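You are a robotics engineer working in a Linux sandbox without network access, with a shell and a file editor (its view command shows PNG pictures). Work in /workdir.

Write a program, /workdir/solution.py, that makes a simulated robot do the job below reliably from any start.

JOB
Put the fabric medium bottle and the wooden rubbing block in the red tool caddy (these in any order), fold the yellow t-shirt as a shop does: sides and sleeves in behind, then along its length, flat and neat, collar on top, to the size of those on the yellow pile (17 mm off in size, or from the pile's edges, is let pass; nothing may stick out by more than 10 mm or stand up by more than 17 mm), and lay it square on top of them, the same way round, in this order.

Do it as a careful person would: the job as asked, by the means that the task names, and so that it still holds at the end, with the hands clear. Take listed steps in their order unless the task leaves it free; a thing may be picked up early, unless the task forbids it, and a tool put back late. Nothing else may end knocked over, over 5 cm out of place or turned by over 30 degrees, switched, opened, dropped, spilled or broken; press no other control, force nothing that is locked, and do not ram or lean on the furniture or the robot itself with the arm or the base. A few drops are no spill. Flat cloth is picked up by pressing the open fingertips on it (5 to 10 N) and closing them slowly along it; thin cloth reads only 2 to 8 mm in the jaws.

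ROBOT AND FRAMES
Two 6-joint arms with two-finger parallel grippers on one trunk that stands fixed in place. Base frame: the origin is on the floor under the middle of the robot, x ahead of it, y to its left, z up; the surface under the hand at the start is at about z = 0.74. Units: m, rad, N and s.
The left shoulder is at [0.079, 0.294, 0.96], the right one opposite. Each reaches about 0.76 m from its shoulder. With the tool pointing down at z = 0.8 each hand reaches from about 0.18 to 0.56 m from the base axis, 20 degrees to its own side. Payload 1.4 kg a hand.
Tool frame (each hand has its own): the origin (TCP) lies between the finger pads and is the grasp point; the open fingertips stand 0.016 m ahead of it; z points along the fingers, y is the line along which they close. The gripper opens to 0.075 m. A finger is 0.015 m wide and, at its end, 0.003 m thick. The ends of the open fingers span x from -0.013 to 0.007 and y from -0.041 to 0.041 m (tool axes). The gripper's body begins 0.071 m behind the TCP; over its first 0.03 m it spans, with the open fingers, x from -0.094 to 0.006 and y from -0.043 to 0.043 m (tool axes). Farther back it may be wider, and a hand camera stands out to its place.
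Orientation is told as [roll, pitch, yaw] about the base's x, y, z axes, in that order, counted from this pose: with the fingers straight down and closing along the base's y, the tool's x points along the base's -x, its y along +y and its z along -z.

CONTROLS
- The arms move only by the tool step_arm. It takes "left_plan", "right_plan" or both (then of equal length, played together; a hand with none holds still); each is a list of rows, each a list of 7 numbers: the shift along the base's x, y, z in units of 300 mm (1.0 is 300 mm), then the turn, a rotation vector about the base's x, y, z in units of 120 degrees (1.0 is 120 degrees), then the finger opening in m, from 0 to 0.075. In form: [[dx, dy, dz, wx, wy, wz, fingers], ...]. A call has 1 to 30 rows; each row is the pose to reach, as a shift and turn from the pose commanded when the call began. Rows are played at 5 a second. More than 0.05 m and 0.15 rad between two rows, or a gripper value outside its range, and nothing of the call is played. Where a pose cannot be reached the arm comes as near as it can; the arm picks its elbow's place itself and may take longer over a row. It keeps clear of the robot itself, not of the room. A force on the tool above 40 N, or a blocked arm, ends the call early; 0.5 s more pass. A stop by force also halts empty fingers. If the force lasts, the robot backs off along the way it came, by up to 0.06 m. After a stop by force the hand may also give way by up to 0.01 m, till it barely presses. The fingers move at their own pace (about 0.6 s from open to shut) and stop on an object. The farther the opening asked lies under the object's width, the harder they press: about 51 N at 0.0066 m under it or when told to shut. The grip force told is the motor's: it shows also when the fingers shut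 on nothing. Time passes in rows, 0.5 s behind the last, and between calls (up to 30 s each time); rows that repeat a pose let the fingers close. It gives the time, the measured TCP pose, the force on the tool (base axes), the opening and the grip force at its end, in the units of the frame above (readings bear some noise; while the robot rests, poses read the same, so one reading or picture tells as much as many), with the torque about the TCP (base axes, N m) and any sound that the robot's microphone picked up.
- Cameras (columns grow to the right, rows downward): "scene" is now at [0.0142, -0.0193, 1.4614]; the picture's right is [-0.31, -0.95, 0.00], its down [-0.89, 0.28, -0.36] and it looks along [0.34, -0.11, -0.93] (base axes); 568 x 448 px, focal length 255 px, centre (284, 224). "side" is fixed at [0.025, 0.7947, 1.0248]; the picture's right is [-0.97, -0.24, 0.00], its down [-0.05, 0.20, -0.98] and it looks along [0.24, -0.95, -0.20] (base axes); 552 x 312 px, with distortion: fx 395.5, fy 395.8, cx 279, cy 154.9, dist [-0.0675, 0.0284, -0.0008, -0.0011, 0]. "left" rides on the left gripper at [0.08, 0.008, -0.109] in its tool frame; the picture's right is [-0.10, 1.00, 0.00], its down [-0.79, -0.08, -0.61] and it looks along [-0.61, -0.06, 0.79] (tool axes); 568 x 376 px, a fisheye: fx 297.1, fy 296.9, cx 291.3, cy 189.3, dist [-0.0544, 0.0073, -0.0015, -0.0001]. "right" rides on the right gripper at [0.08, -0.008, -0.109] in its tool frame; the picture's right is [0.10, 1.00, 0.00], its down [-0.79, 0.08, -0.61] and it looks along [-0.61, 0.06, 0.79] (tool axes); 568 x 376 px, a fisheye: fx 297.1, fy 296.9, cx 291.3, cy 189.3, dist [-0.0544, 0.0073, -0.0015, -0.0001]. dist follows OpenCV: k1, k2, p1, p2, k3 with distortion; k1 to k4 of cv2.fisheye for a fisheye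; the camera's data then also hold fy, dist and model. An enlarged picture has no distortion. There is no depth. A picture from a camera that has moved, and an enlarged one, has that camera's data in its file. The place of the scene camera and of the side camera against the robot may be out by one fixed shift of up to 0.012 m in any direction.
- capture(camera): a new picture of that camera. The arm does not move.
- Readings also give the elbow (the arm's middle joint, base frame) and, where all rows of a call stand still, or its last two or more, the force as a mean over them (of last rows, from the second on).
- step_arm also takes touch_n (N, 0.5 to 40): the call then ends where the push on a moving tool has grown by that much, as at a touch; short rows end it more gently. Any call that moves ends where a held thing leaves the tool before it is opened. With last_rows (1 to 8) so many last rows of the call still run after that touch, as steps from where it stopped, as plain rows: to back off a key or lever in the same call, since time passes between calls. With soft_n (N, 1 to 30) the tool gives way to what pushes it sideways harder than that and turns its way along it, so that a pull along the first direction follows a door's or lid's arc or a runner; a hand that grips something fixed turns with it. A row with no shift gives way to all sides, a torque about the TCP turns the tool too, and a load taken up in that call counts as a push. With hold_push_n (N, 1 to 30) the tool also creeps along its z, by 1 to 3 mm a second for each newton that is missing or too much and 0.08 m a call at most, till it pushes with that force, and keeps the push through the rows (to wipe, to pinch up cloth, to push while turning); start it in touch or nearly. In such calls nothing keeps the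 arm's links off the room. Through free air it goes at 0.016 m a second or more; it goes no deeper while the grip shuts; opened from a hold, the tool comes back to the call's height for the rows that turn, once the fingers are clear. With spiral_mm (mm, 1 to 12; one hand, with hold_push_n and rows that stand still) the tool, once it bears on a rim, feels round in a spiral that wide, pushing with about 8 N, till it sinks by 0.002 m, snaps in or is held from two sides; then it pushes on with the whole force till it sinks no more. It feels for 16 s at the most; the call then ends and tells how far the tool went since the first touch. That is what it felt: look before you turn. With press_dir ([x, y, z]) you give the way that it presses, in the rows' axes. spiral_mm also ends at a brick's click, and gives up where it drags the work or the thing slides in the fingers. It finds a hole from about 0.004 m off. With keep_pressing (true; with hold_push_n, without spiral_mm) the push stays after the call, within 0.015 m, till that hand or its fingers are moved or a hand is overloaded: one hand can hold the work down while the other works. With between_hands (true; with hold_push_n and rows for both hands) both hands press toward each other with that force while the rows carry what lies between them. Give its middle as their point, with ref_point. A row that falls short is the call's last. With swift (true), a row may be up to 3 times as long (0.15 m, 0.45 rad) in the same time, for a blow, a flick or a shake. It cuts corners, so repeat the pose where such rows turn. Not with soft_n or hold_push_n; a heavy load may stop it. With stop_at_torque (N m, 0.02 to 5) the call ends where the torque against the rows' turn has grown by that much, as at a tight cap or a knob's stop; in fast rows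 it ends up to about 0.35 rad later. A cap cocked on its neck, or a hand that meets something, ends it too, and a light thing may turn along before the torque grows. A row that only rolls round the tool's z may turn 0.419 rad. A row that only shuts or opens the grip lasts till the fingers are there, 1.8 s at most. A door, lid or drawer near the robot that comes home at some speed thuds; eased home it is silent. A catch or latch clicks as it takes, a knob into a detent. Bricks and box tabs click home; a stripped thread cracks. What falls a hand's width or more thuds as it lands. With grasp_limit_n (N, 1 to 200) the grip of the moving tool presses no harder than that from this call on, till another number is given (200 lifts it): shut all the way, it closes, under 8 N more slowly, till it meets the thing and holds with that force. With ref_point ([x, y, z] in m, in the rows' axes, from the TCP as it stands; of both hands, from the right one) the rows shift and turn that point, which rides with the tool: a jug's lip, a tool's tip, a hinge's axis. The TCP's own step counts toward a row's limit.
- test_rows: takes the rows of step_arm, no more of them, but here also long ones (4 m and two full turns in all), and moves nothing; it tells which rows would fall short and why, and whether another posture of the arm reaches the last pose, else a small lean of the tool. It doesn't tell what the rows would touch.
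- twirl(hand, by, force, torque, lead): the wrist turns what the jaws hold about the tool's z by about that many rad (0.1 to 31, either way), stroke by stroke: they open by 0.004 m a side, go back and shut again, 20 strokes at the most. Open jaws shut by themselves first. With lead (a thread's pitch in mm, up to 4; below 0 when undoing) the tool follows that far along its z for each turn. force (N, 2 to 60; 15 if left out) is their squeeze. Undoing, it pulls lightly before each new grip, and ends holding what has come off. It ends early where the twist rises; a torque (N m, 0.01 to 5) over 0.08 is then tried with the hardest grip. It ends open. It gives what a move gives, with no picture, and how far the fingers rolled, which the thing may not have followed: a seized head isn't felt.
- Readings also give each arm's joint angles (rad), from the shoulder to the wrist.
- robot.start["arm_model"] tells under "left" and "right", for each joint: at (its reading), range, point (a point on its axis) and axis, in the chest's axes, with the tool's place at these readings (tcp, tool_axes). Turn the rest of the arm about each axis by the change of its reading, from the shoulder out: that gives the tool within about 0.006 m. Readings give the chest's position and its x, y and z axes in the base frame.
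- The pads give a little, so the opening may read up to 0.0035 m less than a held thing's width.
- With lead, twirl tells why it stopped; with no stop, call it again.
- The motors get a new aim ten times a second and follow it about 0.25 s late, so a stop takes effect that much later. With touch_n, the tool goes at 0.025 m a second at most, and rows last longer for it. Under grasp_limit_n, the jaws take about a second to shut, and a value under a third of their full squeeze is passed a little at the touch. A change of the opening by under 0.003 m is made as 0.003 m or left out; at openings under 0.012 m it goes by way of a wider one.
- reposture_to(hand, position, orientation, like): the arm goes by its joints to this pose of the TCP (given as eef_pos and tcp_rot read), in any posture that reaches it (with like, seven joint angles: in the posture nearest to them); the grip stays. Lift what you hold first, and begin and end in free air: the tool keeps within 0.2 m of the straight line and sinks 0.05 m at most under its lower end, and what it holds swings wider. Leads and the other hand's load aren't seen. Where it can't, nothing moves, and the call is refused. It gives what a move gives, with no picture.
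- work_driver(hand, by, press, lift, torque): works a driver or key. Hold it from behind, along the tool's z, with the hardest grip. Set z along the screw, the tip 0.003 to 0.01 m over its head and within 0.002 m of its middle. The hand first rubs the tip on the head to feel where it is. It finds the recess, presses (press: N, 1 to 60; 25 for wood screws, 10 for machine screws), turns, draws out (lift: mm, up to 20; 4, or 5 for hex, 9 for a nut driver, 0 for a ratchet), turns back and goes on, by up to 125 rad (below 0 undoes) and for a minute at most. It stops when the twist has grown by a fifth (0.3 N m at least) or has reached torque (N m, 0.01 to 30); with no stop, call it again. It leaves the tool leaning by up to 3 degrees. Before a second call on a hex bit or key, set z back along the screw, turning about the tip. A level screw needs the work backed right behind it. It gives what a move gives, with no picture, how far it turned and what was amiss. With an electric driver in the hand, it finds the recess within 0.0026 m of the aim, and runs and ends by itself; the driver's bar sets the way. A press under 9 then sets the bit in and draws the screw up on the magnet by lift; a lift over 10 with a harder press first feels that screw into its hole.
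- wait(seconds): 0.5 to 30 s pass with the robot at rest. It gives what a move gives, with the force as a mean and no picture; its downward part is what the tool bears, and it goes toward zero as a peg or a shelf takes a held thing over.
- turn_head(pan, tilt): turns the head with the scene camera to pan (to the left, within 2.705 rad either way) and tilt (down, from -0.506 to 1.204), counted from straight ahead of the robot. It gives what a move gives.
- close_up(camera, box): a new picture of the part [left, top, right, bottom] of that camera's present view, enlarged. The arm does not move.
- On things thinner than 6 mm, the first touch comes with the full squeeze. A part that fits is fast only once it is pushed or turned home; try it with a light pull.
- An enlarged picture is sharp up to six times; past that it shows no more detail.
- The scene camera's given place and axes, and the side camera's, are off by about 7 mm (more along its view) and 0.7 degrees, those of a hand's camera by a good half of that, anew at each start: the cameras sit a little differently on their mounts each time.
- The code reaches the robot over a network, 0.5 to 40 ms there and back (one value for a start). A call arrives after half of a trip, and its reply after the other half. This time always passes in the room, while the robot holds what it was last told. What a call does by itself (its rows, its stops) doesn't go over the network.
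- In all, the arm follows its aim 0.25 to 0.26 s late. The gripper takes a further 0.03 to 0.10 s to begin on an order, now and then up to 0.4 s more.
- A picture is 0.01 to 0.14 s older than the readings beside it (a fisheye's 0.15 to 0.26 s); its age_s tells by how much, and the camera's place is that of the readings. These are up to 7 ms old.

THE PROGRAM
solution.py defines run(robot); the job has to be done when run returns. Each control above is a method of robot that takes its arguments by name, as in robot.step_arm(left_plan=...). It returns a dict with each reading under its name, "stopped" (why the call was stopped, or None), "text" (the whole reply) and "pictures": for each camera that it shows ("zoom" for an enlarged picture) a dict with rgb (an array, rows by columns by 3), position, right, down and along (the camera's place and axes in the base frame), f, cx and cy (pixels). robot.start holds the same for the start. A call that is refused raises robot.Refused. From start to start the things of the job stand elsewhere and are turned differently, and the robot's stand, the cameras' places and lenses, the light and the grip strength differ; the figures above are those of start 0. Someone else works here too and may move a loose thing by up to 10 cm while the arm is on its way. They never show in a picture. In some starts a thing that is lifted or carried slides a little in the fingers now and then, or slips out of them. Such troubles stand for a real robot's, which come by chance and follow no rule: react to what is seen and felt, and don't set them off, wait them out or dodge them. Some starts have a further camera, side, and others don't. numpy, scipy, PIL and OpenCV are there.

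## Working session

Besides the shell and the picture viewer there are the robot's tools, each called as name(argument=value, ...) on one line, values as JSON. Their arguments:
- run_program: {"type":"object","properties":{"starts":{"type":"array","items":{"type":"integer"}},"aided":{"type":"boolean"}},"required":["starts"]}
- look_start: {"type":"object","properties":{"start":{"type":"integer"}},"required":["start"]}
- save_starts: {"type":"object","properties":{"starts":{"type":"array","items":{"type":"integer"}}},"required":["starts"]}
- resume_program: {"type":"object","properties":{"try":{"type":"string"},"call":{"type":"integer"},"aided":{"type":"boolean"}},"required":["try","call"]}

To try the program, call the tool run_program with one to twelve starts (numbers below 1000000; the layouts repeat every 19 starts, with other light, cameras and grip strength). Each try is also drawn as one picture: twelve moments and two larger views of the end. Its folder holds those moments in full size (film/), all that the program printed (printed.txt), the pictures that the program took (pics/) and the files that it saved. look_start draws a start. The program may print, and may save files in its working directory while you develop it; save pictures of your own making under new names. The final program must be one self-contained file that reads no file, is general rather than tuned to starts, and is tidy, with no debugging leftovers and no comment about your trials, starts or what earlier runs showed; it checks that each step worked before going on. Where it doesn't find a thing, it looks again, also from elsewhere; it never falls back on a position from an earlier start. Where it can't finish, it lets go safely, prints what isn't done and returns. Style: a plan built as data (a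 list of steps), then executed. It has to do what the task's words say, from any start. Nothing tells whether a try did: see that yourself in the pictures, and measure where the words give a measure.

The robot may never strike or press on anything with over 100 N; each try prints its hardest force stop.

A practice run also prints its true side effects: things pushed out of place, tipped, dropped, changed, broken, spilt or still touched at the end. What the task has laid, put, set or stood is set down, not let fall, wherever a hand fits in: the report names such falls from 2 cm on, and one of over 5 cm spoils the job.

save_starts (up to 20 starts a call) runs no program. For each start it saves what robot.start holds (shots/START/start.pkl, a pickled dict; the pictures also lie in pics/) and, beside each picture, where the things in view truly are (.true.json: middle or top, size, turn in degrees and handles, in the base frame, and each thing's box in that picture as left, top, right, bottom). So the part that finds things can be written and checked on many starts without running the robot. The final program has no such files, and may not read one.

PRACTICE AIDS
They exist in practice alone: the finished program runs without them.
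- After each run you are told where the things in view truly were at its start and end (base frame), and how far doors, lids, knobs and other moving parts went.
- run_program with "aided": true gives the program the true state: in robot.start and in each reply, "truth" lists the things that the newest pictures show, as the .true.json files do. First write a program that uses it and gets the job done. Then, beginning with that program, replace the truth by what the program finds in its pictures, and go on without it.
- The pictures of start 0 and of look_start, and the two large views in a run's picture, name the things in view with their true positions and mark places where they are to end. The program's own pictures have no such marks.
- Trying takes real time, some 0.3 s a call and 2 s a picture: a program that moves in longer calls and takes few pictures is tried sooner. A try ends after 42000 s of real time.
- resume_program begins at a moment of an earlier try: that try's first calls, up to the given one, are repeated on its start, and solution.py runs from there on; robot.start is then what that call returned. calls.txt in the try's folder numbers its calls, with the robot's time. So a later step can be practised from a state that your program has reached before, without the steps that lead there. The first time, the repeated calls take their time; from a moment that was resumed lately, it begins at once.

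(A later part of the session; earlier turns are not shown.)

```bash
cd /workdir; ls; ls dev | head -150; wc -l src/*.py; cat dev/build.sh
```

```text
__pycache__
dev
main.py
pics
runs
shots
solution.py
src
start0
__pycache__
an1.py
an10.py
an11.py
an12.py
an13.py
an14.py
an15.py
an16.py
an17.py
an2.py
an20.py
an21.py
an22.py
an23.py
an24.py
an25.py
an3.py
an30.py
an31.py
an32.py
an33.py
an4.py
an40.py
an41.py
an42.py
an43.py
an44.py
an45.py
an5.py
an50.py
an51.py
an52.py
an6.py
an7.py
an8.py
an9.py
build.sh
cal.pkl
cam.py
dry.py
dry_stubs.py
errs.pkl
grid.py
harness.py
hk.py
kin.py
kin0.py
kv.py
lg.sh
lib.py
m_a.png
m_b.png
main_018.py
main_021.py
mock.py
mont.py
om.py
see.py
sheet.py
sol019.py
sol025.py
sol027.py
sol028.py
sol031.py
sol032.py
src_021
src_026
src_027
src_031
src_old
t.png
t1.png
t_print.py
zo.py
  100 src/a_head.py
  200 src/b_view.py
   90 src/c_find.py
  275 src/d_arms.py
  292 src/e_job.py
  459 src/f_fold.py
   27 src/g_run.py
 1443 total
#!/bin/sh
cd /workdir && cat src/[a-z]_*.py > main.py && python3 -c "import main"
```

```bash
cd /workdir; cat src/a_head.py src/b_view.py
```

```text
"""Put the bottle and the block in the caddy, fold the t-shirt and lay it on the pile.

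The shirt lies face up, so each fold is made by pinching its line at both ends, lifting it until
the part to be hidden hangs free, and laying the line down over that part. The last fold needs
both hands over the pile, so the pile is drawn in for it and slid back to its place afterwards.

Points are in the base frame, in metres; angles are in degrees.
"""
import copy
import itertools
from dataclasses import dataclass, replace

import cv2
import numpy as np
from scipy import ndimage
from scipy.spatial import cKDTree
from scipy.spatial.transform import Rotation

HANDS = ("left", "right")
SIDES = {"left": 1, "right": -1}
UP = np.array([0.0, 0.0, 1.0])
LEVEL = np.diag([1.0, 1.0, 0.0])
CORNERS = np.array([(0.5, 0.5), (0.5, -0.5), (-0.5, -0.5), (-0.5, 0.5)])

TABLE_Z = 0.74
CLOTH_Z = 0.743
PILE_Z = 0.78
TABLE_AREA = (0.15, 0.90, -0.85, 0.45)


class Trouble(Exception):
    """A step did not work and cannot be put right."""


# ---------------------------------------------------------------- geometry

def unit(angle):
    return np.array([np.cos(np.radians(angle)), np.sin(np.radians(angle))])


def heading(vector):
    return float(np.degrees(np.arctan2(vector[1], vector[0])))


def raised(points, z):
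    """Plane points at height z."""
    points = np.asarray(points, float)[..., :2]
    return np.concatenate([points, np.full(points.shape[:-1] + (1,), z)], -1)


def box_round(points, margin):
    """(least x, greatest x, least y, greatest y) round some points."""
    points = np.atleast_2d(points)[:, :2]
    low, high = points.min(0) - margin, points.max(0) + margin
    return low[0], high[0], low[1], high[1]


def normed(vectors):
    return vectors / (np.linalg.norm(vectors, axis=-1, keepdims=True) + 1e-12)


def trace(corners, z, step=0.002):
    """An outline along some corners, with the cloth on its left: rows of x, y, z and the way into the cloth."""
    corners = np.asarray(corners)
    points = np.vstack([np.linspace(a, b, 1 + int(np.linalg.norm(b - a) / step), endpoint=False)
                        for a, b in zip(corners, corners[1:])])
    return np.hstack([raised(points, z), normed(np.gradient(points, axis=0))[:, ::-1] * [-1, 1]])


@dataclass(frozen=True)
class Frame:
    """A place on the table with a direction: u runs along it, v to the left of it."""
    origin: np.ndarray
    angle: float

    @property
    def axes(self):
        return np.array([unit(self.angle), unit(self.angle + 90)])

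    def at(self, uv):
        return self.origin + np.asarray(uv, float) @ self.axes

    def local(self, points):
        return (np.asarray(points, float)[..., :2] - self.origin) @ self.axes.T

    def shifted(self, uv):
        return Frame(self.at(uv), self.angle)

    def place(self, outline):
        """An outline given in this frame, in the base frame."""
        return np.column_stack([self.at(outline[:, :2]), outline[:, 2], outline[:, 3:] @ self.axes])


def rectangle(points):
    """The least rectangle round some points: its frame (u along the longer side), length and width."""
    centre, size, angle = cv2.minAreaRect((points * 1000).astype(np.float32))
    if size[0] < size[1]:
        size, angle = size[::-1], angle + 90
    return Frame(np.array(centre) / 1000, (angle + 90) % 180 - 90), size[0] / 1000, size[1] / 1000


# ---------------------------------------------------------------- pictures

# Each colour is a test on log(red / green) and log(green / blue), balanced on the green table top.
TABLE_COLOUR = (-0.28, 0.28)
COLOURS = {
    "table": lambda red, yellow: (red < -0.11) & (yellow > 0.08) & (yellow < 0.55),
    "cool": lambda red, yellow: (red < -0.08) & (yellow < 0.55),
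    "cloth": lambda red, yellow: (red > -0.1) & (yellow > 0.54) & (yellow - red > 0.42),
    "orange": lambda red, yellow: (red > 0.3) & (yellow > 0.45),
    "print": lambda red, yellow: (red < 0.12) & (yellow < 0.28),
    "caddy": lambda red, yellow: (red > 0.55) & (yellow > -0.05) & (yellow < 0.55),
    "cap": lambda red, yellow: (red > 0.22) & (yellow < -0.04),
    "wood": lambda red, yellow: (red > 0.04) & (red < 0.55) & (yellow > 0.24) & (yellow < 0.66) & (abs(yellow - red - 0.26) < 0.26),
}


def down_to(rise, rays):
    """How far some rays have gone in the plane when they have risen by so much."""
    return rays[..., :2] * rise / np.minimum(rays[..., 2:], -1e-3)


class View:
    """A picture with its camera."""

    def __init__(self, picture):
        self.position = np.array(picture["position"], float)
        self.axes = np.array([picture[name] for name in ("right", "down", "along")], float)
        self.focal = np.array([picture["f"], picture.get("fy", picture["f"])], float)
        self.centre = np.array([picture["cx"], picture["cy"]], float)
        self.fisheye = picture["dist"] if picture.get("model") == "fisheye" else None
        logs = np.log(cv2.GaussianBlur(np.asarray(picture["rgb"], np.float32), (0, 0), 0.9) + 4)
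        self.light = logs.mean(2)
        self.redness = logs[..., 0] - logs[..., 1]
        self.yellowness = logs[..., 1] - logs[..., 2]
        table = self.colour("table")
        if table.mean() > 0.02:
            self.redness += TABLE_COLOUR[0] - np.median(self.redness[table])
            self.yellowness += TABLE_COLOUR[1] - np.median(self.yellowness[table])
        overexposed = logs[..., 0] > np.log(252)
        self.redness[overexposed] = np.maximum(self.redness[overexposed], 0.1)

    def moved(self, motion, about):
        """The same picture, its camera shifted by motion[:3] and turned about a point by motion[3:]."""
        turn = Rotation.from_rotvec(motion[3:]).as_matrix()
        view = copy.copy(self)
        view.position = about + turn @ (self.position - about) + motion[:3]
        view.axes = self.axes @ turn.T
        return view

    def _lens(self, angle):
        return angle * (1 + sum(k * angle ** (2 * i + 2) for i, k in enumerate(self.fisheye)))

    def project(self, points):
        seen = (np.asarray(points, float) - self.position) @ self.axes.T
        if self.fisheye is None:
            return self.centre + self.focal * seen[..., :2] / np.maximum(seen[..., 2:], 1e-4)
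        radius = np.linalg.norm(seen[..., :2], axis=-1, keepdims=True) + 1e-12
        angle = np.minimum(np.arctan2(radius, seen[..., 2:]), 1.6)
        return self.centre + self.focal * seen[..., :2] / radius * self._lens(angle)

    def rays(self, pixels):
        """The directions in which some pixels look."""
        rays = (pixels - self.centre) / self.focal
        if self.fisheye is None:
            return raised(rays, 1.0) @ self.axes
        radius = np.linalg.norm(rays, axis=-1, keepdims=True) + 1e-12
        angles = np.linspace(0, 1.6, 400)
        angle = np.interp(radius, self._lens(angles), angles)
        return np.concatenate([rays / radius * np.sin(angle), np.cos(angle)], -1) @ self.axes

    def ground(self, pixels, z):
        """Where the rays of some pixels meet the level z."""
        return self.position[:2] + down_to(z - self.position[2], self.rays(pixels))

    def sample(self, image, points):
        """What an image of this view holds at some points in space."""
        columns, rows = self.project(points).astype(int).T
        return image.take(np.ravel_multi_index((rows, columns), image.shape, mode="clip"))

    def colour(self, name):
        """The pixels of one of the COLOURS."""
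        return COLOURS[name](self.redness, self.yellowness) & (self.light > np.log(24))

    def patches(self, mask, box, heights, least_area, cell=0.001):
        """Connected sets of plane points that show on the mask at all the heights, the largest first."""
        grid = np.stack(np.meshgrid(np.arange(box[0], box[1], cell), np.arange(box[2], box[3], cell),
                                    indexing="ij"), -1)
        mask = mask.astype(np.float32)
        hit = np.ones(grid.shape[:2], bool)
        for z in heights:
            pixels = (self.project(raised(grid, z)) - 0.5).astype(np.float32)
            hit &= cv2.remap(mask, pixels[..., 0], pixels[..., 1], cv2.INTER_LINEAR) > 0.5
        hit = ndimage.binary_opening(ndimage.binary_fill_holes(hit), iterations=2)
        labels, _ = ndimage.label(hit)
        areas = np.bincount(labels.ravel())[1:] * cell ** 2
        return [grid[labels == k + 1] for k in np.argsort(-areas) if areas[k] >= least_area]

    def cloth_edges(self):
        """Where the yellow cloth meets the green table or the blue print: rows of a pixel and the way into the cloth."""
        yellow = ndimage.binary_erosion(self.colour("cloth") & (self.light > np.log(45)), iterations=2)
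        if not yellow.any():
            return np.zeros((0, 4))
        warmth = self.redness + self.yellowness
        level = warmth - np.median(warmth[yellow]) + 0.5
        cool = ndimage.binary_erosion(self.colour("cool"))
        near = ndimage.maximum_filter(yellow, 13) & ndimage.maximum_filter(cool, 33)
        inward = normed(np.stack(np.gradient(cv2.GaussianBlur(level, (0, 0), 1.5))[::-1], -1))
        here, found = level[:-1, :-1], []
        for step, there in (((1, 0), level[:-1, 1:]), ((0, 1), level[1:, :-1])):
            rows, columns = np.nonzero((here * there < 0) & near[:-1, :-1])
            part = here[rows, columns] / (here[rows, columns] - there[rows, columns])
            found.append(np.hstack([np.stack([columns, rows], -1) + 0.5 + np.outer(part, step), inward[rows, columns]]))
        return np.concatenate(found)

    def outline(self, edges, z):
        """Edges of the picture as an outline at height z."""
        points = self.ground(edges[:, :2], z)
        along = self.ground(edges[:, :2] + edges[:, :1:-1] * [-1, 1], z) - points
        return np.hstack([raised(points, z), normed(along)[:, ::-1] * [-1, 1]])

    def fingertip(self, guess, reach=36):
        """The pixel at the top of the dark finger that stands up near a guess."""
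        left, top = (guess - reach).astype(int)
        light = np.exp(self.light[top:top + 3 * reach, left:left + 2 * reach])
        dark = np.percentile(light, 6)
        labels, _ = ndimage.label(light < dark + 0.45 * (np.percentile(light[:reach // 2], 25) - dark))
        rows, columns = np.nonzero(labels == np.bincount(labels[-1], minlength=2)[1:].argmax() + 1)
        return np.array([left + columns[rows < rows.min() + 3].mean(), top + rows.min()]) + 0.5 if len(rows) else guess


def camera_shift(view, fingertips):
    """How far a hand's camera sits from its given place, to judge by its two fingertips; None if they are unclear."""
    expected = view.project(fingertips)
    misses = (np.array([view.fingertip(pixel) for pixel in expected]) - expected).ravel()
    slopes = np.stack([(view.project(fingertips - nudge) - expected).ravel() / 0.001 for nudge in np.eye(3) * 0.001], 1)
    shift = np.linalg.solve(slopes.T @ slopes + np.eye(3) / 0.005 ** 2, slopes.T @ misses)
    return shift if np.abs(misses - slopes @ shift).max() < 2 and np.linalg.norm(shift) < 0.025 else None


@dataclass(frozen=True)
class Fit:
    """A motion of a camera that lays an outline on the edges that it shows; `knowledge` is the inverse of its covariance."""
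    motion: np.ndarray
    knowledge: np.ndarray
    matched: int
    cost: float


def rough_motions(view, edges, outline, about, doubt):
    """Of many likely motions of a camera, the few that bring most edge pixels near an outline."""
    spread = np.sqrt(np.diag(doubt))
    if spread.max() < 0.019:
        return []
    motions = np.random.default_rng(0).uniform(-3, 3, (1500, 6)) * np.where(spread > 0.019, spread, 0)
    turns = Rotation.from_rotvec(motions[:, 3:]).as_matrix()
    places = (about + turns @ (view.position - about) + motions[:, :3])[:, None]
    rises, edges = outline[:, 2].mean() - places[..., 2:], edges[::1 + len(edges) // 150]
    runs = down_to(rises, view.rays(edges[:, :2]) @ turns.transpose(0, 2, 1))
    inward = np.broadcast_to(view.outline(edges, CLOTH_Z)[:, 3:], runs.shape)
    gaps, _ = cKDTree(outline[:, [0, 1, 3, 4]] * [1, 1, 0.01, 0.01]).query(
        np.dstack([places[..., :2] + runs, 0.01 * inward]), distance_upper_bound=0.06)
    angles = gaps / np.hypot(np.linalg.norm(runs, axis=2), rises[..., 0])
    costs = np.minimum(angles / 0.05, 1).mean(1) + 0.004 * np.square(motions / spread).sum(1)
    return motions[costs.argsort()[:4]]


def refined(motion, view, edges, outline, about, doubt, noise):
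    """The best fit near a given motion."""
    prior, onward = np.linalg.inv(doubt), raised(outline[:, :2:-1] * [0.001, -0.001], 0.0)
    for slack in (14, 10, 7, 7, 5, 5, 3.5, 3.5, 2.5, 2.5):
        now = view.moved(motion, about)
        pixels = now.project(outline[:, :3])
        normals = normed(now.project(outline[:, :3] + onward) - pixels)[:, ::-1] * [1, -1]
        gaps, nearest = cKDTree(np.hstack([pixels, 10 * normals])).query(edges * [1, 1, 10, 10])
        points, pixels, normals = outline[nearest, :3], pixels[nearest], normals[nearest]
        misses = ((edges[:, :2] - pixels) * normals).sum(1)
        gaps = np.maximum(abs(misses), gaps - 4)
        slopes = np.stack([((view.moved(motion + nudge, about).project(points) - pixels) * normals).sum(1) / 1e-4
                           for nudge in np.eye(6) * 1e-4], 1)
        weights = (noise * np.hypot(1, 0.0027 * slopes[:, 2]) * (1 + (gaps / slack) ** 2)) ** -2
        knowledge = slopes.T @ (slopes * weights[:, None])
        motion = motion + np.linalg.solve(knowledge + prior, slopes.T @ (weights * misses) - prior @ motion)
    return Fit(motion, knowledge, 2 * int((gaps < 2.5).sum()), np.minimum(gaps / 5, 1).sum() + 2 * motion @ prior @ motion)


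def register(view, outline, about, doubt, noise=3.0):
    """The best fit of an outline. doubt is the covariance of the camera's motion, noise that of an edge, in pixels."""
    edges = view.cloth_edges()[::2]
    if len(edges) < 20:
        return Fit(np.zeros(6), np.zeros((6, 6)), 0, np.inf)
    return min((refined(start, view, edges, outline, about, doubt, noise)
                for start in (np.zeros(6), *rough_motions(view, edges, outline, about, doubt))), key=lambda fit: fit.cost)


def chart(view, box, z):
    """The cloth edges that a view shows inside a box, as an outline at height z."""
    outline = view.outline(view.cloth_edges(), z)
    outline = outline[(outline[:, :2] > box[::2]).all(1) & (outline[:, :2] < box[1::2]).all(1)]
    return outline[np.unique(np.round(outline[:, :2] / 0.0015), axis=0, return_index=True)[1]]
```

```bash
cd /workdir; cat src/c_find.py
```

```text
# ---------------------------------------------------------------- finding things

# The left half of the flat shirt: u from the hem to the collar, v from the middle line.
HALF_SHIRT = np.array([(0, 0), (0, 0.1665), (0.2605, 0.1665), (0.2463, 0.2037), (0.336, 0.26), (0.345, 0.255),
                       (0.398, 0.1645), (0.4263, 0.0943), (0.4364, 0.0683), (0.4496, 0.0544),
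                       (0.438, 0.035), (0.434, 0)])
SHIRT_OUTLINE = trace(np.vstack([HALF_SHIRT * [1, -1], HALF_SHIRT[-2::-1]]), CLOTH_Z)
SHIRT_LENGTH, SHIRT_MIDDLE, PRINT_ON_SHIRT = 0.45, np.array([0.227, 0.0]), np.array([0.276, 0.017])
PRINT_FROM_COLLAR = PRINT_ON_SHIRT - (SHIRT_LENGTH, 0)

# A shirt of the pile, from its middle: its four sides and the oval of its print.
FOLDED_LENGTH, FOLDED_WIDTH = 0.227, 0.184
PRINT_ON_PILE, PRINT_RADII = np.array([-0.057, 0.017]), np.array([0.0355, 0.057])
CIRCLE = unit(np.arange(0, 360, 2)).T
PILE_FLANKS = {1: [(0.085, 0.089), (-0.1, 0.08)], -1: [(-0.09, -0.087), (-0.07, -0.09), (-0.01, -0.094), (0.087, -0.091)]}
PILE_COLLAR = [(0.087, -0.091), (0.0914, -0.085), (0.099, -0.058), (0.109, -0.044), (0.102, -0.025),
               (0.0974, 0.002), (0.102, 0.035), (0.1095, 0.053), (0.103, 0.06)]
PILE_FOLD = [(-0.103, 0.08), (-0.109, 0.04), (-0.112, 0), (-0.109, -0.05), (-0.1, -0.082)]
PILE_TOP = np.vstack([trace(PILE_COLLAR, PILE_Z - 0.009), trace(PRINT_ON_PILE + CIRCLE[::-1] * PRINT_RADII, PILE_Z - 0.002, 1)])
# The pile's outline for the scene camera, and for a camera low on its left (1) or right (-1).
PILE_OUTLINE = np.vstack([PILE_TOP, trace(PILE_FLANKS[-1], PILE_Z - 0.009)])
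PILE_FROM = {side: np.vstack([PILE_TOP, trace(PILE_FOLD, PILE_Z - 0.007), trace(PILE_FLANKS[-side], PILE_Z - 0.003),
                              trace(PILE_FLANKS[side], TABLE_Z + 0.006)]) for side in (1, -1)}

CADDY_SIZE, CADDY_HEIGHT = np.array([0.19, 0.13]), 0.04


def cloth_patches(view, box, heights, least_area, cell=0.001):
    cloth = view.colour("cloth") | view.colour("orange")
    if not cloth.any():
        return []
    lit = view.light > np.percentile(view.light[cloth], 75) - 1.0
    return view.patches(ndimage.binary_closing(cloth & lit, iterations=2), box, heights, least_area, cell)


def guess_shirt(view):
    """A rough frame for the flat shirt: the origin in the middle of the hem, u toward the collar."""
    patches = cloth_patches(view, TABLE_AREA, [CLOTH_Z], 0.12, cell=0.003)
    if not patches:
        return None
    edges = cKDTree(chart(view, box_round(patches[0], 0.02), CLOTH_Z)[:, :2])
    frames = [Frame(patches[0].mean(0), angle).shifted(-SHIRT_MIDDLE) for angle in range(-180, 180, 4)]
    return min(frames, key=lambda frame: np.minimum(edges.query(frame.at(SHIRT_OUTLINE[::4, :2]))[0], 0.03).mean())


def fit_outline(view, guess, outline, tilt=1e-4, least=200):
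    """The frame in which an outline lies on the cloth, and the error in the camera's height and tilt that it shows."""
    fit = register(view, guess.place(outline), view.position, np.diag([0.03, 0.03, tilt, tilt, tilt, 0.1]) ** 2)
    if fit.matched < least:
        return None
    turn, foot = -np.degrees(fit.motion[5]), view.position[:2]
    frame = Frame(Frame(foot, turn).at(guess.origin - foot - fit.motion[:2]), guess.angle + turn)
    return frame, fit.motion * [0, 0, 1, 1, 1, 0]


def find_prints(view, box, z):
    """The frames of the blue ovals on the shirts' chests: u toward the collar, the long axis along v."""
    on_cloth = ndimage.binary_fill_holes(view.colour("cloth") | view.colour("orange"))
    for oval in view.patches(ndimage.binary_closing(view.colour("print") & on_cloth, iterations=2), box, [z], 0.004):
        spreads, axes = np.linalg.eigh(np.cov(oval.T))
        if 2 * np.sqrt(spreads[1]) < 1.3 * PRINT_RADII[1]:
            yield Frame(oval.mean(0), (heading(axes[:, 0]) + 90) % 180 - 90)


def find_caddy(view, box):
    for patch in view.patches(ndimage.binary_closing(view.colour("caddy"), iterations=3), box,
                              [TABLE_Z + 0.008, TABLE_Z + CADDY_HEIGHT - 0.002], 0.008, cell=0.002):
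        frame, *size = rectangle(patch)
        if np.abs(size - CADDY_SIZE).max() < 0.028:
            return frame
    return None


def find_bottle(view, box):
    """The frame of the standing bottle, found by its cap, the brightest pink patch."""
    caps = [patch for patch in view.patches(view.colour("cap"), box, [TABLE_Z + 0.094, TABLE_Z + 0.1], 0.00015)
            if rectangle(patch)[1] < 0.04]
    caps.sort(key=lambda patch: view.sample(view.light, raised(patch, TABLE_Z + 0.1)).mean())
    return Frame(caps[-1].mean(0), 0.0) if caps else None


def find_block(view, box):
    """The frame of the block, u along its length."""
    wood = ndimage.binary_closing(view.colour("wood") & ~view.colour("cloth"), iterations=2)
    for patch in view.patches(wood, box, [TABLE_Z + 0.024, TABLE_Z + 0.034], 0.0015):
        frame, length, width = rectangle(patch)
        if 0.05 < length < 0.09 and 0.028 < width < 0.058:
            return frame
    return None
```

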